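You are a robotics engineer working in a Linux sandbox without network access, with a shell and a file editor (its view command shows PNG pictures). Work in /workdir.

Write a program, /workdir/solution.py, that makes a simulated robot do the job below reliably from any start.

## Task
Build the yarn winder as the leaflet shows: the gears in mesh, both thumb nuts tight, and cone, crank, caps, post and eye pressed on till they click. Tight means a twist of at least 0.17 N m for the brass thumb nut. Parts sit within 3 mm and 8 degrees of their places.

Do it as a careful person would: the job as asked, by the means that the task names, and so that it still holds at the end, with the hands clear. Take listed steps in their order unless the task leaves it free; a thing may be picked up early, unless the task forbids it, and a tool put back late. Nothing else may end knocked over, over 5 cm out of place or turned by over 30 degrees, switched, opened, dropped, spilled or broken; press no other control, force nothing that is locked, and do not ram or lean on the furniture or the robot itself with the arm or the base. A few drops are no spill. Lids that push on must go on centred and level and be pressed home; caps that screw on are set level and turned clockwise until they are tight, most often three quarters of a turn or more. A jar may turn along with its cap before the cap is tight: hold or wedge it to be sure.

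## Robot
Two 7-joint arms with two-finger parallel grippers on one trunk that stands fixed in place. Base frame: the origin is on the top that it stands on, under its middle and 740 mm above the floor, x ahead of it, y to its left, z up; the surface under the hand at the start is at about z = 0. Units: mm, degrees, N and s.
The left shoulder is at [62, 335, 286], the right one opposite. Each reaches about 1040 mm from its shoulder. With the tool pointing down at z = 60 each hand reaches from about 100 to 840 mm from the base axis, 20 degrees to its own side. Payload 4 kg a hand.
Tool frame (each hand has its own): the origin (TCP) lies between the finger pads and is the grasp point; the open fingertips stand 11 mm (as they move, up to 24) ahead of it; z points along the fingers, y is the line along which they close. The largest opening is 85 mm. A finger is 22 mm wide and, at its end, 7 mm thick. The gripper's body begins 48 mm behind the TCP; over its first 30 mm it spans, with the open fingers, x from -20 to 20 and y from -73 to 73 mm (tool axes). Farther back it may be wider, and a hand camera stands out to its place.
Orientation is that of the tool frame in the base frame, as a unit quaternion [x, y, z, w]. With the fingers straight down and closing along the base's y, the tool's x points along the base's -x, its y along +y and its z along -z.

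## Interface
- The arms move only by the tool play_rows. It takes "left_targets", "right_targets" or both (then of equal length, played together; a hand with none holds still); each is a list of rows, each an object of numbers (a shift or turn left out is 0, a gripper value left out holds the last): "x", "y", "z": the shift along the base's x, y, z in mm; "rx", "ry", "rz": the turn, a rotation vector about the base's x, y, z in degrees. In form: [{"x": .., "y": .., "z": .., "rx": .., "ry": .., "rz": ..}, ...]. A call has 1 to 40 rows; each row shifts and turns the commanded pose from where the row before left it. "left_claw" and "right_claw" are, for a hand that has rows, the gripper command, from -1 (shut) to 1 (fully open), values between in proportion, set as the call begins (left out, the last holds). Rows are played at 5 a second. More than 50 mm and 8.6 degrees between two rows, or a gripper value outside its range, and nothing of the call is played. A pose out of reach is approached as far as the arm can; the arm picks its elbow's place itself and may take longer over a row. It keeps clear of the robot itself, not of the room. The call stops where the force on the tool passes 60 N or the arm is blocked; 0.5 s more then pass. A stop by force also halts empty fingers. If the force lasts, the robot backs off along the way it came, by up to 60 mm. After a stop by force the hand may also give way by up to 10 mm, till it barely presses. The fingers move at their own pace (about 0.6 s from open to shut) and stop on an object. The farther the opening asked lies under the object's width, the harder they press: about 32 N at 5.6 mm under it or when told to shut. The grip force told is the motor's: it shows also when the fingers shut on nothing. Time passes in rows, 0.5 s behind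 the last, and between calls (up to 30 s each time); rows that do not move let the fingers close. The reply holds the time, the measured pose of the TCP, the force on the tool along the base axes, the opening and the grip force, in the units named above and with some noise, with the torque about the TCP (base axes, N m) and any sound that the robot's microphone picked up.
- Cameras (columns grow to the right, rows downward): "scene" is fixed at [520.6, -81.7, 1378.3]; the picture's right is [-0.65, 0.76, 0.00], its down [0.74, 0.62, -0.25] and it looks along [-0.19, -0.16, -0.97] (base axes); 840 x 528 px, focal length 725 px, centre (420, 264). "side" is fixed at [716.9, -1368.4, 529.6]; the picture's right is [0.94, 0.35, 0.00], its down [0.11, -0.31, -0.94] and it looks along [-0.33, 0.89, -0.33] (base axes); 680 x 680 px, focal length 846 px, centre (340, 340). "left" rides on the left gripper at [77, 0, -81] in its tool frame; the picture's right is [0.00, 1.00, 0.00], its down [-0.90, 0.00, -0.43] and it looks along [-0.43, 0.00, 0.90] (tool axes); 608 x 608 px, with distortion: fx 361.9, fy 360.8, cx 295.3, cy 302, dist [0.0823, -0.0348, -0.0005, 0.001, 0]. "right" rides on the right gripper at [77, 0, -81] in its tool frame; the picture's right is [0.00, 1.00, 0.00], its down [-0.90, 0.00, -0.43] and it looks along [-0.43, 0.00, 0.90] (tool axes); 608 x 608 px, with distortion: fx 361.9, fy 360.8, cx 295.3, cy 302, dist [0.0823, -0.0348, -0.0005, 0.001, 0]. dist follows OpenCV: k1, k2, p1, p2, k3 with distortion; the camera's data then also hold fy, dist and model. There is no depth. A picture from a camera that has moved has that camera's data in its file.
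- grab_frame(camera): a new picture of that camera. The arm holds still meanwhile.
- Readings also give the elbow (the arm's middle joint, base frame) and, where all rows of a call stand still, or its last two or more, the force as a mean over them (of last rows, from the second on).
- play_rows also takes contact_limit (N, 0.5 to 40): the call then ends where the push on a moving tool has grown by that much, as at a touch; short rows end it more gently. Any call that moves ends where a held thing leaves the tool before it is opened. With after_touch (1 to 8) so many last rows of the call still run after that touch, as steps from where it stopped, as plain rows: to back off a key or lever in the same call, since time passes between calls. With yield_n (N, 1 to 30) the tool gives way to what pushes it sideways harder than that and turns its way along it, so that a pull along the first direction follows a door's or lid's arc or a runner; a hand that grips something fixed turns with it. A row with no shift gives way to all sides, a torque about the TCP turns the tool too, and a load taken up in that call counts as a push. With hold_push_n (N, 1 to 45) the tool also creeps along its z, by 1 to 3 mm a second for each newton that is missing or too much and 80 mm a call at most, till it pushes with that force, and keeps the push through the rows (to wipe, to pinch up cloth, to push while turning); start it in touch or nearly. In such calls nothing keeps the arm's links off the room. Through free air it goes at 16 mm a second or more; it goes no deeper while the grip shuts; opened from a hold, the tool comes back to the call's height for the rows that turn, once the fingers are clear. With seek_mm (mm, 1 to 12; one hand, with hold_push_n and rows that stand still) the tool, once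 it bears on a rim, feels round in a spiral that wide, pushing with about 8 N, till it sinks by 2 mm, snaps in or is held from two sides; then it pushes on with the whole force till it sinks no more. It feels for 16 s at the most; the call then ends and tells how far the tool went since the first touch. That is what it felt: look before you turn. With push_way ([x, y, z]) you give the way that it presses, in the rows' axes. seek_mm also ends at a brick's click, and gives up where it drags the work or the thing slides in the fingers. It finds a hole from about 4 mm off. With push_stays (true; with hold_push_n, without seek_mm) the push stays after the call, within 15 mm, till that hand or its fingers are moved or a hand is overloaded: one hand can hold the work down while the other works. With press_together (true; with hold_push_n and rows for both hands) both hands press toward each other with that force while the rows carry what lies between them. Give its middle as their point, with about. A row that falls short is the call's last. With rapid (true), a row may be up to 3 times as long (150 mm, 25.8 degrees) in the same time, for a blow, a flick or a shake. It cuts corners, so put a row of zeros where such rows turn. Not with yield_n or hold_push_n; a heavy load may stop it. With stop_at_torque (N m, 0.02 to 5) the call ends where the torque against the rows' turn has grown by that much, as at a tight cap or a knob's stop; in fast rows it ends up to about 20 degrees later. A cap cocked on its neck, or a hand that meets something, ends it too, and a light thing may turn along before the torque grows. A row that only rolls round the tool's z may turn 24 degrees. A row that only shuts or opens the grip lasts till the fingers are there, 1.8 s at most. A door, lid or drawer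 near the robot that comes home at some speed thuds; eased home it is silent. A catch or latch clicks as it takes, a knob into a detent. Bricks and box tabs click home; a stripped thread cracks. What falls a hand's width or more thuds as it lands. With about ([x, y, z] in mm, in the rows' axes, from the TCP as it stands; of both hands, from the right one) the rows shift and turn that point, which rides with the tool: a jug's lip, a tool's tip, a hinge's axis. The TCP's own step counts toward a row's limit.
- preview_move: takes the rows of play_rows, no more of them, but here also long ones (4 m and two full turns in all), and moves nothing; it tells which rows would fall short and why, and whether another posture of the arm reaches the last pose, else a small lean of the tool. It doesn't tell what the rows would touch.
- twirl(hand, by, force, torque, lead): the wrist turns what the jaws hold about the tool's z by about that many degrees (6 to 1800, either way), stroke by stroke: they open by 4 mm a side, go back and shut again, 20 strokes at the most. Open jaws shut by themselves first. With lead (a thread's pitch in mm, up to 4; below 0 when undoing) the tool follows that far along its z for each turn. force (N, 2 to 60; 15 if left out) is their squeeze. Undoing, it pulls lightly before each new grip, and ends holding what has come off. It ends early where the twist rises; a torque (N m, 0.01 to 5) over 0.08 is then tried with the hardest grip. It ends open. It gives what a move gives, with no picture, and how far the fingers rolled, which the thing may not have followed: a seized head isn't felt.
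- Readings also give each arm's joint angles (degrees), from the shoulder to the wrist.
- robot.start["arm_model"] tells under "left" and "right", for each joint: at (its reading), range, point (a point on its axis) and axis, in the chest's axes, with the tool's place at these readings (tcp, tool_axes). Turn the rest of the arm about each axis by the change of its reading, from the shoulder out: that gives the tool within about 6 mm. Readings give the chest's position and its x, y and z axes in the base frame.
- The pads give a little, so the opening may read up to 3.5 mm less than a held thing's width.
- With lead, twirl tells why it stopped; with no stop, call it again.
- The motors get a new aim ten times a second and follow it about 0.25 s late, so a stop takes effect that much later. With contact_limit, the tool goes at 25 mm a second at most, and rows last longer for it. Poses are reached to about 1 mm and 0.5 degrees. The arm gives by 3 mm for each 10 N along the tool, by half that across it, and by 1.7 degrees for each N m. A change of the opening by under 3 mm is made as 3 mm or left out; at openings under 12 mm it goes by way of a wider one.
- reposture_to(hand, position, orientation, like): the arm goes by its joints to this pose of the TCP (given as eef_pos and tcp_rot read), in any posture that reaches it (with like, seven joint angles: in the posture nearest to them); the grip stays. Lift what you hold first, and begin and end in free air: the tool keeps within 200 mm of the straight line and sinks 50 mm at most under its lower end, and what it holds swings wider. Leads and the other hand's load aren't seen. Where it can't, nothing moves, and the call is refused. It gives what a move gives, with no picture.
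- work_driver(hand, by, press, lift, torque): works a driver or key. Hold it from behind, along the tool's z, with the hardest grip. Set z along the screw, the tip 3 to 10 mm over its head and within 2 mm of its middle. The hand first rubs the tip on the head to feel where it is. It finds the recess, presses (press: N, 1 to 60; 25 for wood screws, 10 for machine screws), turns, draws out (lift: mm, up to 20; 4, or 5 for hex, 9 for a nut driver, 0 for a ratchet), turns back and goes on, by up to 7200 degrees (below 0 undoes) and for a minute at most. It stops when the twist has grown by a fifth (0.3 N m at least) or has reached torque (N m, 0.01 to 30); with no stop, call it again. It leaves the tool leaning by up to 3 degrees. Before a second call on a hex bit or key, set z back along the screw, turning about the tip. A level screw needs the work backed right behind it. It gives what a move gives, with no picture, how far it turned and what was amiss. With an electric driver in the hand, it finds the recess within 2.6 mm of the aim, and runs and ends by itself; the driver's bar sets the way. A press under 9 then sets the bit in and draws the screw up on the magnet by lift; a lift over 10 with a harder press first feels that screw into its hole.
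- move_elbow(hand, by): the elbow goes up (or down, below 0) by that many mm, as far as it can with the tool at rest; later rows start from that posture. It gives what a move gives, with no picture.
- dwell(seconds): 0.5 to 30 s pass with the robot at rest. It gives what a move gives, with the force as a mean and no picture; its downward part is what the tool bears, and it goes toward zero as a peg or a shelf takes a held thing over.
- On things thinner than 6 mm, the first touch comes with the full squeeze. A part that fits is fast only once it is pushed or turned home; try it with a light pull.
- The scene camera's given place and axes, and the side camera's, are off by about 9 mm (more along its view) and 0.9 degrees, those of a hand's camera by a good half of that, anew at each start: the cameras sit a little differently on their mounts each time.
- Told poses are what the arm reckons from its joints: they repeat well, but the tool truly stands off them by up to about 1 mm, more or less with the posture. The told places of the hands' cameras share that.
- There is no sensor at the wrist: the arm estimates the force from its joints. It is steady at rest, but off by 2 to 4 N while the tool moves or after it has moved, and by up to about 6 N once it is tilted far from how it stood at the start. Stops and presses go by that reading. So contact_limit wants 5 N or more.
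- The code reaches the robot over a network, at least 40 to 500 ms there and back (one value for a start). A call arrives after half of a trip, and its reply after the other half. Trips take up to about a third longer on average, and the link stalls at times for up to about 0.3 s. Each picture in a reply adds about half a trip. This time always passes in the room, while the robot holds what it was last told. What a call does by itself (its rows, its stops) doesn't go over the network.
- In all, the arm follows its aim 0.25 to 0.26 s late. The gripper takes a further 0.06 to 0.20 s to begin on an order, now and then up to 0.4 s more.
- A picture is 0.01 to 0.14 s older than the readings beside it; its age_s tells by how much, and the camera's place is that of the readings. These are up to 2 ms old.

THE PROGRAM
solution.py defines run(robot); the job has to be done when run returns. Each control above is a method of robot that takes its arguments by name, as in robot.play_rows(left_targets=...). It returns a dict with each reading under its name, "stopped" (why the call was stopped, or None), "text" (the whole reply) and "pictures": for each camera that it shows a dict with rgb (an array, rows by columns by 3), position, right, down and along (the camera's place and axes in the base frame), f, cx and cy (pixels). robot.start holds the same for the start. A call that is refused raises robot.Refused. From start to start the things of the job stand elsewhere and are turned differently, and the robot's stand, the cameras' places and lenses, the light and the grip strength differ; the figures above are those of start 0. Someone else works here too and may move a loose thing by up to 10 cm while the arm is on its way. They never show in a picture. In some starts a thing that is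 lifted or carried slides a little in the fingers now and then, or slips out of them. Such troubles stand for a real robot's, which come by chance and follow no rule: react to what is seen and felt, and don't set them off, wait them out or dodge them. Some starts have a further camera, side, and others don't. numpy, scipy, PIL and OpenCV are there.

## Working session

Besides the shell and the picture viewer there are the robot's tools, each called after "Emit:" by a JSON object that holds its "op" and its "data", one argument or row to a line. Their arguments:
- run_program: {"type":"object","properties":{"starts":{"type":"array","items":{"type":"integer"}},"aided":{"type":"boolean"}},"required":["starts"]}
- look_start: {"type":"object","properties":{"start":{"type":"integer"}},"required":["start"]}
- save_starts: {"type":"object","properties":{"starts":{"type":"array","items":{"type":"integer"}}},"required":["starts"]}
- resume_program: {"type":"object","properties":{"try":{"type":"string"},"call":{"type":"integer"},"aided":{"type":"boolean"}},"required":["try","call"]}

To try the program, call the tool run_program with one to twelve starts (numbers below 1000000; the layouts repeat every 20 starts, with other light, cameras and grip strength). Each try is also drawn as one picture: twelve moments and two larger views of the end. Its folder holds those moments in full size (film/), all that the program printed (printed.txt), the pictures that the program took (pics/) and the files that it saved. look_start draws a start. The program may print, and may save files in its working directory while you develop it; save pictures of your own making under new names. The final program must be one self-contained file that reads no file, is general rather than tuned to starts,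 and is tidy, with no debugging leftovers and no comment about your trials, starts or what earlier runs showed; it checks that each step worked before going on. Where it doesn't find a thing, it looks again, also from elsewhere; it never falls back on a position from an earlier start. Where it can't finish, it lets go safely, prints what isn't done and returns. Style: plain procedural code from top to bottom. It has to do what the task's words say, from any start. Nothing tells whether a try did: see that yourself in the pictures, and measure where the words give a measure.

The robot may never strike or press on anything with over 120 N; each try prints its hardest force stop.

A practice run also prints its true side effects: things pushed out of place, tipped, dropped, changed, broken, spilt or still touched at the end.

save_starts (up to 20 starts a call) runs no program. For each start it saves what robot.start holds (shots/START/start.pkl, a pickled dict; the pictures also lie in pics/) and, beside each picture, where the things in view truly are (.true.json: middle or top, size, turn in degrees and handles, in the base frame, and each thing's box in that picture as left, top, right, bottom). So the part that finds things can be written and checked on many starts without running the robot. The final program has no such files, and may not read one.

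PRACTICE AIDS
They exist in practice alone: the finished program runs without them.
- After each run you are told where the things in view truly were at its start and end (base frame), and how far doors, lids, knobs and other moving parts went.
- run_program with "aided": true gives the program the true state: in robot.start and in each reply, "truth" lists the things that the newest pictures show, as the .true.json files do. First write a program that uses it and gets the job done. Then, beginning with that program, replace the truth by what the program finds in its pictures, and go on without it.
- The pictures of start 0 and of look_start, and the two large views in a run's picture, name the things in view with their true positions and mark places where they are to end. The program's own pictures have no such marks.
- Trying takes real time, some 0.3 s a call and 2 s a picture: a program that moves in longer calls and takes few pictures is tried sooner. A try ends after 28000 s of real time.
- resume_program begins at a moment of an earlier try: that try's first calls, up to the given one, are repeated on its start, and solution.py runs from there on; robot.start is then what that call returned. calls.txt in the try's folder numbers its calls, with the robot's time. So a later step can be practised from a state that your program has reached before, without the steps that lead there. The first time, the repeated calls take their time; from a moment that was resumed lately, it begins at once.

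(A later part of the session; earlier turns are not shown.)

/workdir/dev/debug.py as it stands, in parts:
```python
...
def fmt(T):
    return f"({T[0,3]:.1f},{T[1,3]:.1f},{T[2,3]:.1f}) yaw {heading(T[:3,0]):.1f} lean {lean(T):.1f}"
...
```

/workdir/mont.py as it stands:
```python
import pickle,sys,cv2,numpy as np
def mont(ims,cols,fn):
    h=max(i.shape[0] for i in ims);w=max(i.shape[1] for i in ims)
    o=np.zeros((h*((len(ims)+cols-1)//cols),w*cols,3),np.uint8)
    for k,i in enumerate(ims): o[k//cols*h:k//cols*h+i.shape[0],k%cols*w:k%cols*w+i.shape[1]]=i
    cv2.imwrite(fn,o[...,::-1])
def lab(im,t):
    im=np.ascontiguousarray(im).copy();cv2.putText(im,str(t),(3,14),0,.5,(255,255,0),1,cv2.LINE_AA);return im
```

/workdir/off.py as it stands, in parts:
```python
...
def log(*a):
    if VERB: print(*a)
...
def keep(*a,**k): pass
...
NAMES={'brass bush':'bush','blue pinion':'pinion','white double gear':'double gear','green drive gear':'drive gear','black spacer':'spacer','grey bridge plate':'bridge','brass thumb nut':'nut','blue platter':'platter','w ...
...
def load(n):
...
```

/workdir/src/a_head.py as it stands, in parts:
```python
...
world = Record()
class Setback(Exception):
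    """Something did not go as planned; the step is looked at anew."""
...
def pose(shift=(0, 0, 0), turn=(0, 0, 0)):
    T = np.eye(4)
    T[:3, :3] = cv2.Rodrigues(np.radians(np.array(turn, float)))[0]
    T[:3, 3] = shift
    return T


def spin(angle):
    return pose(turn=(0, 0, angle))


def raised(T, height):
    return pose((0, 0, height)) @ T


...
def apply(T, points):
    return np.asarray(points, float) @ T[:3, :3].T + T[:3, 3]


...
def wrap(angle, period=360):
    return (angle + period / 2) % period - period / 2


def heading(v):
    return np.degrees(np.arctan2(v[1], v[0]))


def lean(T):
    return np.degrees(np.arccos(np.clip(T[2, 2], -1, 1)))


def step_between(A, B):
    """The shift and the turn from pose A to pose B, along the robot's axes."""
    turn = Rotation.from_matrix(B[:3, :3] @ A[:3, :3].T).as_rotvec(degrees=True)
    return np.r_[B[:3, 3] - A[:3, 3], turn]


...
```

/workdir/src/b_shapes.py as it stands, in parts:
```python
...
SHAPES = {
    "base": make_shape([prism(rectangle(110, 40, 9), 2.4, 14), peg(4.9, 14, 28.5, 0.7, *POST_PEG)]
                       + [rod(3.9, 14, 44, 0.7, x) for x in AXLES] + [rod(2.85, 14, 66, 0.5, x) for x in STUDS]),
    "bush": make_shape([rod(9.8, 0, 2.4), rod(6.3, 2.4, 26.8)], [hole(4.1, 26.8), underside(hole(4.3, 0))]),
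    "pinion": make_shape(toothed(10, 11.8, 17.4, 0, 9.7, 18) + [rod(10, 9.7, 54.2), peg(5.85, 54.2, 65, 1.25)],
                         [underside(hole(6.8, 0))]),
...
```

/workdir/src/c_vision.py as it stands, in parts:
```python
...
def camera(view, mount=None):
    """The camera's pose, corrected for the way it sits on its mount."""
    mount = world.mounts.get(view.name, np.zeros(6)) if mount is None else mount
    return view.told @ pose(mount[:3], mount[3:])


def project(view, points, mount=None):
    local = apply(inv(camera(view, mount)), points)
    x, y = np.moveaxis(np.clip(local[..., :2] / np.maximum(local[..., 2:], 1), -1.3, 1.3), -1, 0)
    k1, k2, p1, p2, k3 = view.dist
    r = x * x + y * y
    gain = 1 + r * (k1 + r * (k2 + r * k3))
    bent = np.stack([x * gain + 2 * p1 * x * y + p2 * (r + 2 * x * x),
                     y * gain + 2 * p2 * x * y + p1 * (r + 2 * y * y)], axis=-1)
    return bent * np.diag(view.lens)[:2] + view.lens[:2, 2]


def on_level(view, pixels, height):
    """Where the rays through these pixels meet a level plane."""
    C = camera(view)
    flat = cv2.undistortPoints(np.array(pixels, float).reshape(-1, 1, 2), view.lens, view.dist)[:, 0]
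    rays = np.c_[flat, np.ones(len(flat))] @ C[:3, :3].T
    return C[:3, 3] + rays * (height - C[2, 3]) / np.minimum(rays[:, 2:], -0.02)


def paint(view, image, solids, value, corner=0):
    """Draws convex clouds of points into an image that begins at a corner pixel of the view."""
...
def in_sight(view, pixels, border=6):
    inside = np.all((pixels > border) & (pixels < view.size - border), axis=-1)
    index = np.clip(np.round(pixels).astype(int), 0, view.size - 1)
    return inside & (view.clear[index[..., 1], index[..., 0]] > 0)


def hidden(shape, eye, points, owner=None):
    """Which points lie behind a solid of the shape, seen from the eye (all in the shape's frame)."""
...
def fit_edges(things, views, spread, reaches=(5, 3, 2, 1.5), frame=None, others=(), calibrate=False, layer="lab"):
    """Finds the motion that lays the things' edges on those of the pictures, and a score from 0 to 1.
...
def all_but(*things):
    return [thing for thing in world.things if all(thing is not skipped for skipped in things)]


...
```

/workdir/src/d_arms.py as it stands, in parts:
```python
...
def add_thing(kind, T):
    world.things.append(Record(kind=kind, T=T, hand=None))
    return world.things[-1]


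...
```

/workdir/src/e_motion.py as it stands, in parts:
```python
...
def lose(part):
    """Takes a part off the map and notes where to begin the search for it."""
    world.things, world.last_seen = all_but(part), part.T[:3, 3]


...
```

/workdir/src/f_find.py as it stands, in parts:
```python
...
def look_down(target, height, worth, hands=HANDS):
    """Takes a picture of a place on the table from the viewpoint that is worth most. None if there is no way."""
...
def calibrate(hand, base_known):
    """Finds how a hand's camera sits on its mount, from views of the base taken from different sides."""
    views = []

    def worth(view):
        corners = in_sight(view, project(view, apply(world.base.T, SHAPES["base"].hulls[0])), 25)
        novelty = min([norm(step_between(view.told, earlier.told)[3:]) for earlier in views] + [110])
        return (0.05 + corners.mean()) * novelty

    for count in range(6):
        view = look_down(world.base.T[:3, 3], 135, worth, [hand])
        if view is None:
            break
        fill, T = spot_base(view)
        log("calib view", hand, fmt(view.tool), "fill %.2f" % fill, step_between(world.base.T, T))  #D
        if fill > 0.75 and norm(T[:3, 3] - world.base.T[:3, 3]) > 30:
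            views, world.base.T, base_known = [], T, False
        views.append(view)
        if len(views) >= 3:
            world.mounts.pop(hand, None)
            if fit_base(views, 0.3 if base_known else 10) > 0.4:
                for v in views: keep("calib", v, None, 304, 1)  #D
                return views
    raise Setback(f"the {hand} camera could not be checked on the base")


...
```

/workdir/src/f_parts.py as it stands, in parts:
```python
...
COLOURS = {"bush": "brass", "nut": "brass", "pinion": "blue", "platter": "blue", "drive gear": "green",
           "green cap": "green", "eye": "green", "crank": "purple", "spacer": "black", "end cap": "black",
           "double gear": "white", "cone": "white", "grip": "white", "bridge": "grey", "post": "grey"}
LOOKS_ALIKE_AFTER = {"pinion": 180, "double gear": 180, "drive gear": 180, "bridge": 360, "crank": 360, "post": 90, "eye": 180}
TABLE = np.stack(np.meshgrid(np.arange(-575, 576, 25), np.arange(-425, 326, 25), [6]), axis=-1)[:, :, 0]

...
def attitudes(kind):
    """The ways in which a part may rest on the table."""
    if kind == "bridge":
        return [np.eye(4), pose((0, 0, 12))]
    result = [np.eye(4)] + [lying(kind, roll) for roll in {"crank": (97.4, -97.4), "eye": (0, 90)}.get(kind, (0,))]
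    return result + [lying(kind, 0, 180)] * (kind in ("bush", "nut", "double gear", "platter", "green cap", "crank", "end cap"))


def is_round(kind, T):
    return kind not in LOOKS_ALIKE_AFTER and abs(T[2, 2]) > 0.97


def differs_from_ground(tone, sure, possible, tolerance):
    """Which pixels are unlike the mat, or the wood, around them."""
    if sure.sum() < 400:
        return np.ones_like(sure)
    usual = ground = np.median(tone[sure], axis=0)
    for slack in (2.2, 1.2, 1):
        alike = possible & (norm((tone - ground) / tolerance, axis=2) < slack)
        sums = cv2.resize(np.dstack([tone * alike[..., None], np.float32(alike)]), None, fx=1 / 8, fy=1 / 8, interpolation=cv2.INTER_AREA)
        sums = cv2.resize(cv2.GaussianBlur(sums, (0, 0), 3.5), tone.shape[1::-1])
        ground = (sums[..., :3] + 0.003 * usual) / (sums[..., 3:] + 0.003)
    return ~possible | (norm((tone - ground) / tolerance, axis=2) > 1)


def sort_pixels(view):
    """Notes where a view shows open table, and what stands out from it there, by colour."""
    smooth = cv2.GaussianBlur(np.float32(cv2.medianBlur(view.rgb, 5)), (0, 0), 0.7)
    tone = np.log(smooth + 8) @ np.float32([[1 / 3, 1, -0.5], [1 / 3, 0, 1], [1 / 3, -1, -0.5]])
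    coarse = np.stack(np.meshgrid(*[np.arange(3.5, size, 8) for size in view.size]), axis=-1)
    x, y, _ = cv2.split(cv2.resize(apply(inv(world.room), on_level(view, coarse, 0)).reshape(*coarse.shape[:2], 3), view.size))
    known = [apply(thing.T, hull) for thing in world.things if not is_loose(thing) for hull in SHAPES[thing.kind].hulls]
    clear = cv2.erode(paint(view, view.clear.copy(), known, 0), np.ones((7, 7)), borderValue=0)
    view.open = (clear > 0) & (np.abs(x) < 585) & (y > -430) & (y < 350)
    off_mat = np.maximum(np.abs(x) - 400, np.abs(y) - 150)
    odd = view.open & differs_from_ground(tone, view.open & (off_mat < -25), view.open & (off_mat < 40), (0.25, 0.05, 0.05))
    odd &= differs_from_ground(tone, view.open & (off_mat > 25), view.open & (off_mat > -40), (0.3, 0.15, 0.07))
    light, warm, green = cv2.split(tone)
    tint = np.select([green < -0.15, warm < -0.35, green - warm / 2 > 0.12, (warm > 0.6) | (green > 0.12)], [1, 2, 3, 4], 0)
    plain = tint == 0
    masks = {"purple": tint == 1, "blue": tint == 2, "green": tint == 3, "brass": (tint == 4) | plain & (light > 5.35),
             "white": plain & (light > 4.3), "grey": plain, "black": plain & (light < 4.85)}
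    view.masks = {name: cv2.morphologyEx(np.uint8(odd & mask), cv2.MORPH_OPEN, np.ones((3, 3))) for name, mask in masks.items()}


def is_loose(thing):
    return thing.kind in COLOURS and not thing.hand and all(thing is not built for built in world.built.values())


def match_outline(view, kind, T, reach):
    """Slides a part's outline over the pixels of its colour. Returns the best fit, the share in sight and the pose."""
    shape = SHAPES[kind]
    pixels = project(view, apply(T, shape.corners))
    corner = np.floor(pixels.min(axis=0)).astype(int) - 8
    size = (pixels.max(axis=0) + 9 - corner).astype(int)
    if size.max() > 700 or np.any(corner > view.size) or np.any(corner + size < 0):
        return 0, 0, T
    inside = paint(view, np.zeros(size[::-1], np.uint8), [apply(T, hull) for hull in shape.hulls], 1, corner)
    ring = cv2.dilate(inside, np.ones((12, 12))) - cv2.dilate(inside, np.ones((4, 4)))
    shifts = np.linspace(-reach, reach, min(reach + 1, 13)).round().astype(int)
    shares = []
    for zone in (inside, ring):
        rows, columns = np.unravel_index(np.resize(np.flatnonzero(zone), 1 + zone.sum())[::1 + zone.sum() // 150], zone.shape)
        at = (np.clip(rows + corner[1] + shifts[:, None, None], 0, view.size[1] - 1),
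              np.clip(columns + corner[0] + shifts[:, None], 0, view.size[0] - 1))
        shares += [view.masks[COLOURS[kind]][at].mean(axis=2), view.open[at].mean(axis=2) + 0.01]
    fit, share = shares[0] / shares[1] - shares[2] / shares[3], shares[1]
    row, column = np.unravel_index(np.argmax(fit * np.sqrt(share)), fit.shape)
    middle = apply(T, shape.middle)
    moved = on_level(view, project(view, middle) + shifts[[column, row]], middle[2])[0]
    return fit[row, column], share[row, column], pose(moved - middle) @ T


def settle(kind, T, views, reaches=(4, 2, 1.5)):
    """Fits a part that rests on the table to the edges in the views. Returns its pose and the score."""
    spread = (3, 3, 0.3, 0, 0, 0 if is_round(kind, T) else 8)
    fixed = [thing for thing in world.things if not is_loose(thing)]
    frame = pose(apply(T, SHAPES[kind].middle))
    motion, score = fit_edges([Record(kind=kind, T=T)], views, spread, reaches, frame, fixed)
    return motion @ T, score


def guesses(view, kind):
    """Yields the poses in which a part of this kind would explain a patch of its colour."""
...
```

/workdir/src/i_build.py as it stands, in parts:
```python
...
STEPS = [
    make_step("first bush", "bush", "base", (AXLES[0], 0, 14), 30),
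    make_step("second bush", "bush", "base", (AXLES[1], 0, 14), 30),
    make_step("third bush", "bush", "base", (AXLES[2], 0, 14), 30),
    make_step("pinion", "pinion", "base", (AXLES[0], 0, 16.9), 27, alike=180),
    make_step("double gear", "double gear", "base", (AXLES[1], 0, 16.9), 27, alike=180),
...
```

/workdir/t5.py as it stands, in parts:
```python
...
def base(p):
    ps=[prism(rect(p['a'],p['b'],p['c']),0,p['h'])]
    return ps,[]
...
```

View /workdir/v/a.png

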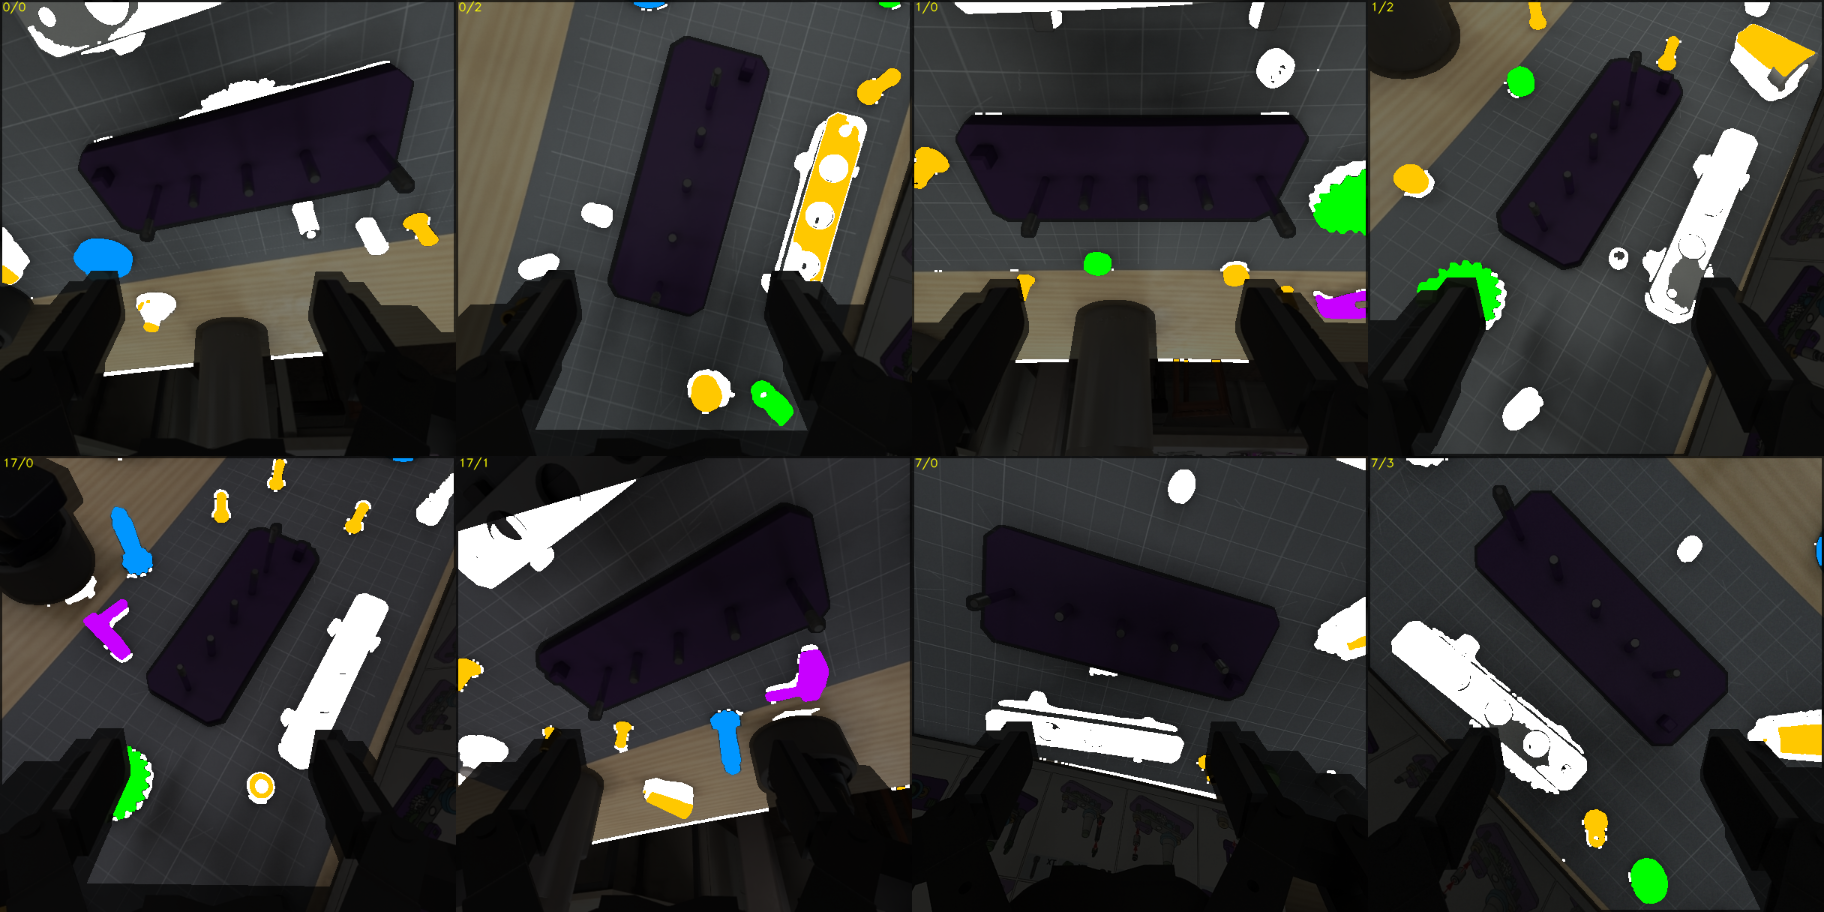

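```bash
cd /workdir && python3 - <<'EOF'
s=open('src/c_vision.py').read()
s=s.replace('''    x, y = np.moveaxis(np.clip(local[..., :2] / np.maximum(local[..., 2:], 1), -1.3, 1.3), -1, 0)
    k1, k2, p1, p2, k3 = view.dist
    r = x * x + y * y
    gain = 1 + r * (k1 + r * (k2 + r * k3))
    bent = np.stack([x * gain + 2 * p1 * x * y + p2 * (r + 2 * x * x),
                     y * gain + 2 * p2 * x * y + p1 * (r + 2 * y * y)], axis=-1)
    return bent * np.diag(view.lens)[:2] + view.lens[:2, 2]
''','''    flat = local[..., :2] / np.maximum(local[..., 2:], 5)
    k1, k2, p1, p2, k3 = view.dist
    r = np.minimum(np.sum(flat ** 2, axis=-1, keepdims=True), 2)
    gain = 1 + r * (k1 + r * (k2 + r * k3)) + 2 * np.clip(flat, -1.5, 1.5) @ [[p2], [p1]]
    return (flat * gain + r * (p2, p1)) * np.diag(view.lens)[:2] + view.lens[:2, 2]
''')
open('src/c_vision.py','w').write(s)

s=open('src/f_parts.py').read()
a=s.index('def sort_pixels'); 
s=s[:a]+'''def is_loose(thing):
    return thing.kind in COLOURS and not thing.hand and all(thing is not built for built in world.built.values())


def loose_parts(kind=None):
    return [thing for thing in world.things if is_loose(thing) and kind in (None, thing.kind)]


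def blank_out(view, things):
    """Leaves known things out of the search in a view."""
    hulls = [apply(thing.T, hull) for thing in things for hull in SHAPES[thing.kind].hulls]
    if hulls:
        view.open &= cv2.erode(paint(view, np.ones_like(view.clear), hulls, 0), np.ones((9, 9)), borderValue=0) > 0
        view.masks = {colour: mask * view.open for colour, mask in view.masks.items()}


def sort_pixels(view):
    """Notes where a view shows open table, and what stands out from it there, by colour."""
    smooth = cv2.GaussianBlur(np.float32(cv2.medianBlur(view.rgb, 5)), (0, 0), 0.7)
    tone = np.log(smooth + 8) @ np.float32([[1 / 3, 1, -0.5], [1 / 3, 0, 1], [1 / 3, -1, -0.5]])
    coarse = np.stack(np.meshgrid(*[np.arange(3.5, size, 8) for size in view.size]), axis=-1)
    ground = apply(inv(world.room), on_level(view, coarse, 0)).reshape(*coarse.shape[:2], 3)
    x, y, _ = cv2.split(cv2.resize(ground, view.size))
    view.open, view.masks = (view.clear > 0) & (np.abs(x) < 585) & (y > -430) & (y < 350), {}
    blank_out(view, all_but(*loose_parts()))
    off_mat = np.maximum(np.abs(x) - 400, np.abs(y) - 150)
    odd = view.open & unlike_ground(tone, view.open & (off_mat < -25), view.open & (off_mat < 40), (0.25, 0.05, 0.05))
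    odd &= unlike_ground(tone, view.open & (off_mat > 25), view.open & (off_mat > -40), (0.3, 0.15, 0.07))
    light, warm, green = cv2.split(tone)
    tint = np.select([green < -0.15, warm < -0.35, green - warm / 2 > 0.12, (warm > 0.6) | (green > 0.12)], [1, 2, 3, 4])
    plain = tint == 0
    masks = {"purple": tint == 1, "blue": tint == 2, "green": tint == 3, "brass": (tint == 4) | plain & (light > 5.35),
             "white": plain & (light > 4.3), "grey": plain, "black": plain & (light < 4.85)}
    for colour, mask in masks.items():
        view.masks[colour] = cv2.morphologyEx(np.uint8(odd & mask), cv2.MORPH_OPEN, np.ones((3, 3)))


'''+s[s.index('def match_outline'):s.index('def settle')]+'''def turned_about_middle(kind, T, angle):
    middle = apply(T, SHAPES[kind].middle)
    return pose(middle) @ spin(angle) @ pose(-middle) @ T


def settle(kind, T, views, reaches=(6, 3, 2, 1.5)):
    """Fits a part that rests on the table to the edges in the views. Returns its pose and the score."""
    spread = (3, 3, 0.3, 0, 0, 0 if is_round(kind, T) else 8)
    frame = pose(apply(T, SHAPES[kind].middle))
    motion, score = fit_edges([Record(kind=kind, T=T)], views, spread, reaches, frame, all_but(*loose_parts()))
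    return motion @ T, score


def settle_at_any_turn(kind, T, views):
    """The same, for parts whose outline says little about the way they are turned."""
    T, score = settle(kind, T, views)
    if kind not in HIDDEN_TURNS or abs(T[2, 2]) < 0.97:
        return T, score
    fits = [settle(kind, turned_about_middle(kind, T, angle), views, (3, 2, 1.5)) for angle in HIDDEN_TURNS[kind]]
    return max(fits, key=lambda fit: fit[1])


def guesses(view, kind):
    """Yields the poses in which a part of this kind would explain a patch of its colour."""
    shape = SHAPES[kind]
    _, _, patches, centres = cv2.connectedComponentsWithStats(view.masks[COLOURS[kind]])
    for (_, _, width, height, area), centre in zip(patches[1:], centres[1:]):
        scale = view.lens[0, 0] / norm(on_level(view, centre, 10)[0] - camera(view)[:3, 3])
        extents = np.sort(np.ptp(shape.corners, axis=0)) * scale
        if scale < 0.55 or not 0.3 * extents[0] * extents[1] < area < 10 * extents[1] * extents[2]:
            continue
        for attitude in attitudes(kind):
            middle = apply(attitude, shape.middle)
            T = pose(on_level(view, centre, middle[2])[0] - middle) @ attitude
            any_turn = is_round(kind, T) or kind in HIDDEN_TURNS and kind != "bridge" and abs(T[2, 2]) > 0.97
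            reach = int(max(width, height) // 3 + 3)
            for turns in ([0], [0]) if any_turn else (range(0, 360, 24), (-8, 0, 8), (-3, 0, 3)):
                matches = [match_outline(view, kind, turned_about_middle(kind, T, turn), reach) for turn in turns]
                fit, share, T = max(matches, key=lambda match: match[0] * np.sqrt(match[1]))
                reach = max(reach // 3, 3)
            if fit > 0.5 and share > 0.55:
                yield T


def weigh(guess, view):
    """Adds what a view says for or against a guess, weighted by how well it shows that place."""
    fit, share, _ = match_outline(view, guess.kind, guess.T, 2)
    distance = norm(guess.T[:3, 3] - camera(view)[:3, 3])
    if share > 0.5 and distance < 650:
        weight = (share * min(330 / distance, 1.2)) ** 2
        guess.evidence += weight * fit * settle(guess.kind, guess.T, [view], (2, 1.5))[1] if fit > 0.3 else 0
        guess.weight += weight
        guess.views += [view] * int(fit > 0.3)
    usual = lean(guess.T) < 10 or guess.kind in ("cone", "crank", "eye")
    guess.rank = guess.evidence / (guess.weight + 0.3) * (1 if usual else world.odds_of_a_fall)


def missing_kinds():
    kinds = [step.kind for step in STEPS]
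    return [kind for kind in COLOURS if kinds.count(kind) > sum(thing.kind == kind for thing in world.things)]


def overlap(first, second):
    clouds = [apply(thing.T, SHAPES[thing.kind].cloud) for thing in (first, second)]
    return cdist(*clouds).min() < 2.5 or norm(clouds[0].mean(axis=0) - clouds[1].mean(axis=0)) < 15


def add_guesses(pool, view, views):
    """Weighs the guesses so far against a new view, and adds those that it suggests."""
    sort_pixels(view)
    blank_out(view, loose_parts())
    views.append(view)
    for guess in pool:
        weigh(guess, view)
    for kind in missing_kinds():
        for T in guesses(view, kind):
            T, score = settle(kind, T, [view])
            if score > 0.2 or kind in HIDDEN_TURNS and score > 0.12:
                pool.append(Record(kind=kind, T=settle_at_any_turn(kind, T, [view])[0], evidence=0, weight=0, views=[]))
                for each in views:
                    weigh(pool[-1], each)


def accept_guesses(pool, views, least_rank):
    """Puts the parts on the map that are sure enough. Returns the guesses that are still open."""
    undecided = []
    for guess in sorted(pool, key=lambda guess: -guess.rank):
        if guess.rank < 0.08 or guess.kind not in missing_kinds() or any(overlap(guess, part) for part in loose_parts()):
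            continue
        if guess.rank < least_rank * (0.75 if COLOURS[guess.kind] == "grey" else 1):
            undecided.append(guess)
            continue
        nearest = sorted(guess.views, key=lambda view: norm(guess.T[:3, 3] - view.told[:3, 3]))[:3]
        new = [add_thing(guess.kind, settle_at_any_turn(guess.kind, guess.T, nearest)[0])]
        log("found", guess.kind, fmt(new[0].T), "rank %.2f weight %.1f" % (guess.rank, guess.weight))  #D
        if guess.kind == "bridge" and guess.T[2, 3] > 6:
            new.append(add_thing("rest", raised(new[0].T, -new[0].T[2, 3])))
        for view in views:
            blank_out(view, new)
    return undecided


def shown(view):
    """How well a view shows each place of the table, from 0 to 1."""
    points, eye = apply(world.room, TABLE.reshape(-1, 3)), camera(view)[:3, 3]
    quality = np.clip((700 - norm(points - eye, axis=1)) / 300, 0, 1) * in_sight(view, project(view, points), 25)
    for thing in world.things:
        if SHAPES[thing.kind].radius > 150:
            back, index = inv(thing.T), np.flatnonzero(quality)
            quality[index[hidden(SHAPES[thing.kind], apply(back, eye), apply(back, points[index]))]] = 0
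    return quality.reshape(TABLE.shape[:2])


def around(point, radius):
    """Weights for the places of the table, which fall off with the distance from a point."""
    return np.exp(-(norm(TABLE - apply(inv(world.room), point * (1, 1, 0)), axis=2) / radius) ** 2)


def search(first_views=()):
    """Looks over the table till all parts are on the map: first where one was lost, then farther and farther out."""
    x, y = TABLE[..., 0], TABLE[..., 1]
    wanted = np.clip((540 - np.abs(x)) / 80, 0.1, 1) * np.clip((380 - np.abs(y + 40)) / 80, 0.1, 1)
    wanted *= (np.abs(x) > 200) | (y < 170)
    if world.last_seen is not None:
        wanted = 0.02 * wanted + 0.2 * around(world.last_seen, 300) + around(world.last_seen, 110)
    pool, views, fresh = [], [], list(first_views)
    for count in range(30):
        for view in fresh:
            wanted *= 1 - 0.8 * shown(view)
            add_guesses(pool, view, views)
            pool = accept_guesses(pool, views, 0.5 if view is not fresh[-1] else 0.3 if count < 14 else 0.2)
        if not missing_kinds():
            return
        doubtful = [guess for guess in pool if guess.rank > 0.14 and guess.weight < 2.5][:1]
        focus = wanted + sum(8 * wanted.max() * around(guess.T[:3, 3], 35) for guess in doubtful if count % 2)
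        dense = cv2.GaussianBlur(focus, (0, 0), 2.5, borderType=cv2.BORDER_CONSTANT)
        target = apply(world.room, TABLE[np.unravel_index(dense.argmax(), dense.shape)])
        view = look_down(target, 170 if focus.max() > wanted.max() else 250, lambda view: np.sum(focus * shown(view)))
        log("search", count, missing_kinds(), target.round(), [(g.kind, round(g.rank, 2)) for g in pool[:3]])  #D
        wanted *= 1 - 0.5 * around(target, 90)
        fresh = [view] if view else []
    raise Setback("not found: " + ", ".join(missing_kinds()))


def look_at_loose_part(part, view):
    """Measures where a part stands, from close by, and notes the parts around it that are gone."""
    sort_pixels(view)
    for thing in loose_parts():
        fit, share, _ = match_outline(view, thing.kind, thing.T, 8)
        if thing is not part and share > 0.9 and fit < 0.15 and norm(thing.T[:3, 3] - view.told[:3, 3]) < 300:
            log("gone?", thing.kind, fmt(thing.T), fit, share)  #D
            lose(thing)
    fit, share, shifted = match_outline(view, part.kind, part.T, 24)
    T, score = max([settle(part.kind, start, [view], (8, 5, 3, 2, 1.5)) for start in (part.T, shifted)], key=lambda fit: fit[1])
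    T, score = settle_at_any_turn(part.kind, T, [view])
    log("look", part.kind, step_between(part.T, T), "fit %.2f share %.2f score %.2f" % (fit, share, score))  #D
    if score < 0.2 or score < 0.35 and fit < 0.35:
        keep("miss_" + part.kind, view, part.T[:3, 3], 200, 2)  #D
        lose(part)
        raise Setback(f"the {part.kind} is not where it was")
    part.T = T
'''
s=s.replace('differs_from_ground','unlike_ground')
s=s.replace('''LOOKS_ALIKE_AFTER = {"pinion": 180, "double gear": 180, "drive gear": 180, "bridge": 360, "crank": 360, "post": 90, "eye": 180}
''','''HIDDEN_TURNS = {"pinion": range(-72, 73, 36), "double gear": range(-90, 90, 9), "drive gear": range(-80, 81, 20),
                "post": range(-45, 45, 15), "bridge": (0, 180)}
''').replace("return kind not in LOOKS_ALIKE_AFTER and abs","return kind not in (*HIDDEN_TURNS, \"crank\", \"eye\") and abs")
open('src/f_parts.py','w').write(s)
EOF
cat > t24.py <<'EOF'
from off import *
import off
for n in eval(sys.argv[1]):
    views,truth=load(n); t0=time.time(); world.odds_of_a_fall=.6; L=[]
    off.log=lambda *a: L.append(a)
    pool,vs=[],[]
    for i,v in enumerate(views):
        add_guesses(pool,v,vs); pool=accept_guesses(pool,vs,.5 if i<5 else .3)
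        if not missing_kinds(): break
    print('== start',n,'views',i+1,'of',len(views),'t %.0f'%(time.time()-t0),'missing',missing_kinds(),[(g.kind,round(lean(g.T)),apply(g.T,SHAPES[g.kind].middle)[:2].round().tolist(),round(float(g.rank),2),round(float(g.weight),1)) for g in pool[:3]])
    out=[]
    for p in loose_parts():
        c=p.T[:3,3] if p.kind=='crank' else apply(p.T,SHAPES[p.kind].middle); e=min(truth,key=lambda e:norm(e['centre'][:2]-c[:2])+999*(NAMES[e['name']]!=p.kind)); d=norm(e['centre'][:2]-c[:2])
        if p.kind in('eye','post','green cap'): out.append(f'{p.kind} {lean(p.T):.0f}')
        elif d>5 or abs(lean(p.T)-e['tilt'])>10 and p.kind!='crank': out.append(f'!!{p.kind} d={d:.0f} lean {lean(p.T):.0f}')
        if p.kind in('pinion','double gear','drive gear','bridge'): out.append(f'{p.kind[:3]}:{wrap(heading(p.T[:3,0])-e["yaw"],360 if p.kind=="bridge" else 180):.0f}')
    print('  ',', '.join(out)); print('   low:',[(a[1],a[3]) for a in L if a[0]=='found' and float(a[3].split()[1])<.33])
    pickle.dump([(p.kind,p.T) for p in world.things],open(f'v/map{n}.pkl','wb'))
EOF
export OMP_NUM_THREADS=1 OPENBLAS_NUM_THREADS=1; (timeout 560 python3 t24.py "[0,2,9,7,3,4,5]" >v/o1 2>&1 & timeout 560 python3 t24.py "[6,18,17,1,8,10,30]" >v/o2 2>&1; wait); cat v/o1 v/o2
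```

```text
== start 0 views 15 of 16 t 48 missing [] []
   bri:-0, green cap 0, eye 90, dou:-1, !!crank d=27 lean 90, dri:-0, pin:-0, post 0
   low: [('pinion', 'rank 0.31 weight 0.8'), ('post', 'rank 0.31 weight 1.1')]
== start 2 views 11 of 14 t 44 missing [] []
   !!crank d=25 lean 90, pin:0, eye 90, bri:0, green cap 0, dou:0, post 0, dri:0
   low: [('eye', 'rank 0.31 weight 0.6'), ('bridge', 'rank 0.24 weight 5.7'), ('post', 'rank 0.26 weight 2.6')]
== start 9 views 14 of 14 t 53 missing [] []
   bri:0, green cap 0, eye 90, !!crank d=26 lean 90, dri:-0, pin:1, post 0, dou:-0
   low: [('post', 'rank 0.24 weight 1.5')]
== start 7 views 9 of 14 t 53 missing [] []
   !!crank d=28 lean 90, green cap 0, bri:0, eye 90, dou:0, dri:0, pin:0, post 0
   low: []
== start 3 views 14 of 15 t 50 missing [] []
   green cap 0, !!crank d=27 lean 90, eye 90, dri:20, bri:0, dou:-0, post 0, pin:-0
   low: [('bridge', 'rank 0.26 weight 5.4'), ('double gear', 'rank 0.32 weight 0.3'), ('post', 'rank 0.23 weight 0.8')]
== start 4 views 9 of 14 t 42 missing [] []
   !!crank d=28 lean 90, bri:-0, green cap 0, dou:-0, dri:0, eye 90, post 0, pin:-90
   low: [('double gear', 'rank 0.32 weight 0.4'), ('pinion', 'rank 0.32 weight 1.5')]
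== start 5 views 9 of 14 t 61 missing [] []
   bri:0, !!crank d=26 lean 90, eye 90, pin:0, dri:0, green cap 0, dou:-0, post 0
   low: [('nut', 'rank 0.31 weight 0.5')]
== start 6 views 16 of 16 t 67 missing ['pinion', 'spacer'] [('pinion', 0, [512.0, 114.0], 0.23, 1.8), ('spacer', 0, [470.0, -453.0], 0.19, 1.5), ('pinion', 0, [515.0, 112.0], 0.17, 1.8)]
   bri:-0, green cap 0, eye 90, !!crank d=27 lean 90, post 0, dri:-0, !!end cap d=222 lean 0, dou:0
   low: [('post', 'rank 0.30 weight 0.9'), ('end cap', 'rank 0.31 weight 0.9')]
== start 18 views 10 of 14 t 30 missing [] []
   bri:-0, pin:-0, dri:1, eye 90, green cap 0, dou:0, post 0, !!crank d=27 lean 90
   low: []
== start 17 views 14 of 14 t 77 missing ['spacer'] [('spacer', 0, [370.0, -157.0], 0.21, 0.8), ('spacer', 90, [366.0, -149.0], 0.11, 0.8), ('spacer', 90, [-205.0, 553.0], 0.11, 0.3)]
   !!crank d=27 lean 90, pin:1, dri:1, green cap 0, dou:0, !!bridge d=12 lean 0, bri:-180, eye 90, post 0
   low: [('bridge', 'rank 0.27 weight 4.7'), ('post', 'rank 0.32 weight 0.7')]
== start 1 views 14 of 14 t 45 missing ['cone'] [('cone', 96, [423.0, -175.0], 0.18, 4.5), ('cone', 96, [421.0, -174.0], 0.11, 4.1), ('cone', 96, [398.0, -165.0], 0.09, 4.8)]
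   green cap 0, bri:0, !!crank d=28 lean 90, dri:-1, dou:-0, eye 90, post 0, pin:-0
   low: [('double gear', 'rank 0.32 weight 0.8')]
== start 8 views 10 of 14 t 60 missing [] []
   green cap 0, pin:-0, bri:-0, !!crank d=27 lean 90, eye 90, dou:-0, post 0, dri:0
   low: [('cone', 'rank 0.31 weight 0.3'), ('bridge', 'rank 0.27 weight 5.5')]
== start 10 views 16 of 16 t 59 missing ['drive gear'] [('drive gear', 0, [249.0, -53.0], 0.22, 0.5)]
   eye 90, !!crank d=30 lean 90, green cap 0, pin:-1, !!double gear d=6 lean 0, dou:-1, post 0, bri:-1
   low: [('eye', 'rank 0.31 weight 1.7'), ('cone', 'rank 0.30 weight 0.7'), ('double gear', 'rank 0.32 weight 0.5'), ('post', 'rank 0.28 weight 1.2'), ('bridge', 'rank 0.25 weight 7.5')]
== start 30 views 11 of 16 t 51 missing [] []
   bri:-0, post 0, green cap 0, !!crank d=26 lean 90, eye 90, dou:-1, pin:-0, dri:-0
   low: [('pinion', 'rank 0.30 weight 0.5')]
```

```bash
cd /workdir && for n in 020_start1 020_start3 020_start4 020_start5 020_start6 021_start2 021_start7 021_start8 021_start9 021_start17 021_start18 021_start30; do grep "fit base" runs/$n/log.txt | sed "s/^\[[^]]*\] fit base/$n/" ; done | tr -s ' '
```

```text
020_start1 right 3 [-3.81 6.02 -0.39 0. 0. 0.05] [ 0.17 -1.4 10.61 -0.58 0.2 -0.02] 0.74
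020_start1 left 3 [-0.96 -0.52 -0.11 0. 0. -0.11] [ 1.72 -5.29 -6.77 0.61 0.19 -0.23] 0.65
020_start3 right 3 [-8.75 -0.27 0.05 0. 0. -1.71] [-5.47 -9.09 9.27 0.38 -0.04 2.3 ] 0.31
020_start3 right 4 [-8.9 8.46 -0.41 0. 0. 1.85] [ 4.55 0.29 9.49 0.37 -0.01 0.46] 0.75
020_start3 left 3 [ 0.71 1.12 -0.43 0. 0. -0.04] [ 1.08 0.14 5.03 -0.11 0.17 -0.4 ] 0.75
020_start4 right 3 [ 9.71 -11.81 -0.3 0. 0. 2.79] [ 3.54 0.12 -1.19 0. 0.04 0.14] 0.69
020_start4 left 3 [-0.54 0.55 -0.09 0. 0. 0.06] [ 4.33 -3.08 1.21 0.75 -0.23 -0.28] 0.72
020_start5 right 3 [-15.91 5.89 -0.35 0. 0. 3.05] [ 5.68 -2.1 -1.25 0.23 -0.21 0.26] 0.68
020_start5 left 3 [ 1.77 0.23 -0.18 0. 0. -0.13] [ 6.05 3.91 -0.94 0.23 -0.05 -0.01] 0.63
020_start6 right 3 [-3.49 -2.41 -0.02 0. 0. 0. ] [-1.08 -1.31 1.38 -0.27 0.04 0.14] 0.32
020_start6 right 4 [-0.29 -1.82 -0.24 0. 0. -1. ] [ 1.97 17.16 4.01 4.85 -0.84 0.82] 0.20
020_start6 right 5 [ -0.1 -18.64 -0.65 0. 0. 0.6 ] [-1.97 -2.02 2.04 -0.29 0.21 0.59] 0.67
020_start6 left 3 [-1.17 0.46 0.04 0. 0. 0.05] [-5.01 1.86 1.96 0.34 -0.41 -0.17] 0.66
021_start2 right 3 [ 2.58 11.77 -0.03 0. 0. 0.05] [ 1.57 -7.09 -0.59 -0.22 0.09 -0.06] 0.68
021_start2 left 3 [ 0.56 -0.89 -0.48 0. 0. 0.07] [-3.61 3.04 4.55 0.21 -0.25 -0.39] 0.69
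021_start7 right 3 [-2.92 -6.84 -0.15 0. 0. 0.09] [ 4.76 0.76 -15.78 0.28 0.49 -0.15] 0.69
021_start7 left 3 [ 1.16 -0.35 -0.56 0. 0. -0.09] [-4.33 1.22 4.79 0. 0.27 -0.32] 0.76
021_start8 left 3 [-16.58 9.43 -0.18 0. 0. -0.2 ] [ 4.73 0.59 -2.53 0.59 -0.28 0.25] 0.74
021_start8 right 3 [ 1.6 -0.46 -0.6 0. 0. 0.09] [-1.83 -3.33 7.37 0.17 0.33 0.58] 0.69
021_start9 left 3 [ 2.25 2.88 -0.32 0. 0. -3.35] [-2.34 -1.02 -3.46 0.44 -0.4 0.16] 0.64
021_start9 right 3 [-0.43 0.21 -0.07 0. 0. 0.02] [ 4.29 0.62 -1.36 -0.26 -0.37 0.4 ] 0.65
021_start17 right 3 [ 3.94 10.61 -0.24 0. 0. 0.34] [ 1.4 -1.79 -5.59 -0.03 -0.26 -0.36] 0.67
021_start17 left 3 [ 1.03 0.29 0.25 0. 0. -0.02] [-2.85 1.43 -0.53 -0.01 0.41 0.04] 0.75
021_start18 right 3 [-21.19 -2.74 -0.28 0. 0. 0.01] [-5.5 -3.87 -3.55 -0.15 -0. -0.02] 0.73
021_start18 left 3 [-0.35 0.4 -0.43 0. 0. 0.13] [ 4.04 -4.54 9.31 0.13 -0.52 -0.1 ] 0.71
021_start30 right 3 [ 2.75 -0.21 -0.4 0. 0. -0.17] [ 1.49 6.64 -0.09 -0.16 -0.37 -0.28] 0.74
021_start30 left 3 [-0.42 -0.8 0.13 0. 0. -0. ] [ 1.19 2.42 2.56 -0.02 0.03 -0.27] 0.70
```

```bash
cd /workdir && python3 - <<'EOF'
s=open('src/f_parts.py').read()
s=s.replace("    fit, share, _ = match_outline(view, guess.kind, guess.T, 2)\n","    fit, share, T = match_outline(view, guess.kind, guess.T, 4)\n")
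s=s.replace("settle(guess.kind, guess.T, [view], (2, 1.5))[1] if fit > 0.3 else 0","max(settle(guess.kind, start, [view], (3, 2, 1.5))[1] for start in (T, guess.T)) if fit > 0.3 else 0")
s=s.replace("""        if guess.rank < least_rank * (0.75 if COLOURS[guess.kind] == "grey" else 1):
""","""        rivals = [other.rank for other in pool if other.kind != guess.kind and norm(other.T[:2, 3] - guess.T[:2, 3]) < 20]
        needed = least_rank * (0.75 if COLOURS[guess.kind] == "grey" else 1.3 if is_round(guess.kind, guess.T) else 1)
        if guess.rank < max(needed, 1.25 * max(rivals, default=0)):
""")
open('src/f_parts.py','w').write(s)
s=open('src/f_find.py').read()
s=s.replace("""        if fill > 0.75 and norm(T[:3, 3] - world.base.T[:3, 3]) > 30:
            views, world.base.T, base_known = [], T, False
""","""        if fill > 0.75 and norm(T[:3, 3] - world.base.T[:3, 3]) > 35:
            views, base_known = [], False
        if fill > 0.75 and not base_known:
            world.base.T = T
""")
open('src/f_find.py','w').write(s)
EOF
sed -i 's/d>5 or/d>5+25*(p.kind=="crank") or/; s/<.33\]/<.36]/' t24.py
export OMP_NUM_THREADS=1 OPENBLAS_NUM_THREADS=1; (timeout 570 python3 t24.py "[0,2,9,7,3,4,5]" >v/o1 2>&1 & timeout 570 python3 t24.py "[6,18,17,1,8,10,30]" >v/o2 2>&1; wait); cat v/o1 v/o2 | sed 's/green cap 0, //;s/eye 90, //;s/post 0,//; s/rank //g; s/ weight /\//g'
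```

```text
== start 0 views 15 of 16 t 47 missing [] []
   bri:-0, dou:-1, dri:-0, pin:-0, post 0
   low: [('pinion', '0.31/0.8'), ('post', '0.31/1.1')]
== start 2 views 11 of 14 t 68 missing [] []
   pin:0, bri:0, dou:0,  dri:0
   low: [('eye', '0.31/0.6'), ('bridge', '0.27/5.7'), ('post', '0.29/2.6')]
== start 9 views 9 of 14 t 62 missing [] []
   bri:0, dri:-0, pin:1, dou:-0, post 0
   low: [('eye', '0.34/0.5'), ('pinion', '0.35/0.8'), ('post', '0.29/1.5')]
== start 7 views 9 of 14 t 46 missing [] []
   bri:0, dou:0, dri:0, pin:0, post 0
   low: [('post', '0.35/0.8')]
== start 3 views 14 of 15 t 57 missing [] []
   bri:0, dri:20, dou:-0,  pin:-0
   low: [('drive gear', '0.33/0.4'), ('double gear', '0.32/0.3'), ('post', '0.23/0.8')]
== start 4 views 9 of 14 t 53 missing [] []
   bri:-0, dou:-0, dri:0,  pin:1
   low: [('double gear', '0.32/0.4'), ('post', '0.34/0.8'), ('pinion', '0.34/1.5')]
== start 5 views 11 of 14 t 74 missing [] []
   bri:0, pin:0, dri:0, dou:-0, post 0
   low: [('double gear', '0.34/0.7')]
== start 6 views 16 of 16 t 76 missing ['pinion'] [('pinion', 0, [512.0, 114.0], 0.3, 1.8), ('pinion', 0, [515.0, 112.0], 0.18, 1.8)]
   bri:-0, dou:1,  dri:-0
   low: [('double gear', '0.35/0.7'), ('post', '0.32/0.9')]
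== start 18 views 13 of 14 t 45 missing [] []
   bri:-0, pin:-0, dri:1, dou:0, post 0
   low: [('eye', '0.34/0.6'), ('post', '0.34/0.8')]
== start 17 views 14 of 14 t 59 missing ['spacer'] [('spacer', 0, [370.0, -157.0], 0.21, 0.8), ('spacer', 90, [322.0, 90.0], 0.11, 1.2), ('spacer', 90, [366.0, -149.0], 0.11, 0.8)]
   !!bridge d=7 lean 0, bri:0, pin:1, dri:1, dou:0, post 0
   low: [('eye', '0.34/1.4'), ('post', '0.35/0.7')]
== start 1 views 14 of 14 t 54 missing ['cone'] [('cone', 96, [423.0, -175.0], 0.22, 4.6), ('cone', 96, [421.0, -174.0], 0.13, 4.1), ('cone', 96, [398.0, -165.0], 0.12, 4.8)]
   bri:0, dri:-1, dou:-0,  pin:-0
   low: [('double gear', '0.32/0.8')]
== start 8 views 10 of 14 t 67 missing [] []
   pin:-0, bri:-0, dou:-0,  dri:0
   low: [('cone', '0.31/0.3')]
== start 10 views 16 of 16 t 78 missing ['bush'] [('bush', 0, [87.0, 163.0], 0.35, 0.6), ('bush', 98, [91.0, 163.0], 0.14, 0.9), ('bush', 180, [84.0, 164.0], 0.09, 0.6)]
   pin:-1, !!double gear d=6 lean 0, dou:-1,  bri:-1, !!drive gear d=6 lean 0, dri:-22
   low: [('eye', '0.35/1.6'), ('cone', '0.30/0.7'), ('double gear', '0.33/0.7'), ('bridge', '0.29/6.3'), ('drive gear', '0.35/0.5')]
== start 30 views 9 of 16 t 61 missing [] []
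   bri:-0,  dou:-0, pin:-0, dri:-2
   low: [('pinion', '0.30/0.5'), ('drive gear', '0.33/1.3')]
```

```bash
cd /workdir && cat dev/exp2.py | cut -c1-220 | tail -22; for r in 011 012 013; do echo == $r; ls runs/$r*/ | head -0; grep -i "stroke\|turn\|nut" runs/$r*/printed.txt | cut -c1-200 | awk 'NR<4 || NR>28' | tail -14; done; grep -m1 -B0 -A0 "play_rows" runs/013*/calls.txt | cut -c1-300
```

```text
        if rel(t,seat)[2] > 8: play(h, still(3), hold_push_n=6, seek_mm=2); log('  seek', rel(t,seat), readings(h), said())
        home = goal(1); t.hand=None; t.built=True; t.T = world.base.T@raised(seat,5)
        for i in range(38):
            st = play(h, still(1)+[np.r_[0,0,0,0,0,-18]]*4, 0, **({'stop_at_torque':.3} if i>20 and i<36 else {})); log(i, readings(h), st and 'STOP', step_between(home, tool(h)))
            d = step_between(tool(h), home)
            play(h, still(1)+[np.r_[d[:5],0], *[np.r_[0,0,0,0,0,d[5]/4]]*4], 33)
            if i%6==0 or i==37:
                a, v = tr(h); B0=world.base.T; B, s = fit_pose('base', B0, [v], (2,2,.3,0,0,1), others=rest(world.base))
                t.T, s2 = fit_pose('nut', t.T, [v], (.3,.3,3,0,0,0), others=rest(t)); log(a, 'base', step_between(B0,B), 'nut', rel(t,seat), s2)
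        keep('nut', v, t.T[:3,3], 200, 2)
        go_straight(h, raised(tool(h), 70))
        h='left'; t = P['platter']; xpick(t, h, 140-45, 13, 24); seat = pose((-31,0,71))@spin(45)
        save_state('platter', P)
        log(tr(h,'platter pinion')[0])
        goal = xalign(t, seat, 180, 22)
        go_straight(h, goal(14)); log('  hover', rel(t,seat), readings(h))
        go_straight(h, goal(-2), pace=4, contact_limit=7); log('  down', rel(t,seat), readings(h), said(), tr(h,'platter pinion')[0])
        for i in range(8):
            roll(h, 10, 2, hold_push_n=4); log('  roll', rel(t,seat), readings(h), said(), tr(h,'platter pinion gear')[0])
        play(h, still(5), hold_push_n=15); log('  push', rel(t,seat), readings(h), said())
    finally:
        dump_shots()
== 011
[237s c0 p0] start [ 0.56 -0.14  6.13 -0.23  0.14 38.64] F [1.4, 0.8, 1.5] M [-0.16, 0.1, 0.04] w 24.8 g 33.2 ['stopped', 'text', 'time', 'left_eef_pos', 'left_tcp_rot', 'left_ft_force', 'left_torque'
[244s c1 p0] twirl 60 [  1.04   0.4    5.83   0.04   0.1  -20.97] F [-0.16, 0.21, -0.48] M [-0.13, -0.05, -0.11] w 37.6 g 0.0 fingers rolled: 60.0 | strokes: 1
[261s c2 p0] twirl 120 [ -0.6    0.21   5.63  -0.2    0.34 -20.98] F [-1.92, 1.56, -0.22] M [-0.27, -0.36, -0.03] w 37.6 g 0.1 fingers rolled: 120.0 | strokes: 3
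== 012
[420s c3 p0] yaw -239.5 F [-0.06, -0.35, -0.59] M [0.07, 0.05, -0.02] w 24.8 g 33.0 None right joints allow a turn about the tool's z of: [160.0, -330.0]
[420s c3 p2] [('mb nut', [370.0, -196.0, 61.0], 172.0)] [(' plate', [370.0, -119.0, 50.0], -90.0)]
[422s c4 p2] yaw -247.7 F [1.56, 0.79, 0.44] M [-0.16, 0.11, -0.03] w 24.8 g 32.5 None right joints allow a turn about the tool's z of: [150.0, -340.0]
[467s c28 p18] yaw -247.8 F [-0.32, 0.1, 1.03] M [-0.05, -0.08, 0.21] w 24.8 g 33.2 None right joints allow a turn about the tool's z of: [150.0, -340.0]
[469s c29 p18] yaw -255.9 F [-0.02, 0.7, 0.58] M [-0.2, -0.04, -0.06] w 24.8 g 32.7 None right joints allow a turn about the tool's z of: [150.0, -350.0]
[470s c30 p18] yaw -263.5 F [1.17, 0.78, 0.3] M [-0.09, 0.24, 0.18] w 24.4 g 32.8 None right joints allow a turn about the tool's z of: [140.0, -350.0]
[472s c31 p18] yaw 88.4 F [1.54, 0.6, -0.05] M [-0.18, 0.03, 0.14] w 24.8 g 32.8 None right joints allow a turn about the tool's z of: [130.0, -360.0]
[472s c31 p20] [('mb nut', [370.0, -196.0, 61.0], 63.0)] [(' plate', [370.0, -119.0, 50.0], -90.0)]
[474s c32 p20] yaw 80.3 F [0.56, 0.64, -0.25] M [-0.09, -0.12, 0.09] w 24.8 g 32.3 None right joints allow a turn about the tool's z of: [120.0, -360.0]
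[475s c33 p20] yaw 72.5 F [-0.82, 1.62, -0.21] M [-0.33, -0.25, 0.08] w 24.4 g 32.8 None right joints allow a turn about the tool's z of: [110.0, -360.0]
[477s c34 p20] yaw 64.4 F [1.4, 0.55, 0.21] M [-0.13, -0.01, 0.15] w 24.8 g 32.7 None right joints allow a turn about the tool's z of: [110.0, -360.0]
[478s c35 p20] yaw 56.3 F [0.62, 1.79, -0.82] M [-0.23, 0.04, 0.0] w 24.8 g 32.7 None right joints allow a turn about the tool's z of: [100.0, -360.0]
[478s c35 p22] [('mb nut', [370.0, -196.0, 61.0], 63.0)] [(' plate', [371.0, -119.0, 50.0], -90.0)]
[480s c36 p24] open F [0.38, 1.99, -1.16] M [-0.31, -0.03, -0.07] w 33.5 g 0.1 [('mb nut', [370.0, -196.0, 61.0], 63.0)] [(' plate', [371.0, -119.0, 50.0], -90.0)]
== 013
[433s c2 p1] twirl 0.2 F [0.04, -2.09, -0.28] M [0.21, -0.01, -0.07] w 38.0 g 0.0 fingers rolled: 93.0 | strokes: 3 | stopped: the twist at the wrist rose to the torque asked for [([370.0, -196.0, 61.
[448s c4 p2] twirl 0.2 F [0.83, 0.54, -1.05] M [-0.16, 0.11, -0.04] w 37.6 g 0.1 fingers rolled: 2.0 | strokes: 2 | stopped: the twist at the wrist rose to the torque asked for [([370.0, -196.0, 61.0]
[479s c6 p3] twirl 0.3 F [0.87, 0.36, -1.26] M [-0.07, -0.1, 0.0] w 36.8 g 0.1 fingers rolled: 163.0 | strokes: 4 | stopped: the twist at the wrist rose to the torque asked for [([370.0, -196.0, 61.0]
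2 5.0 s play_rows
```

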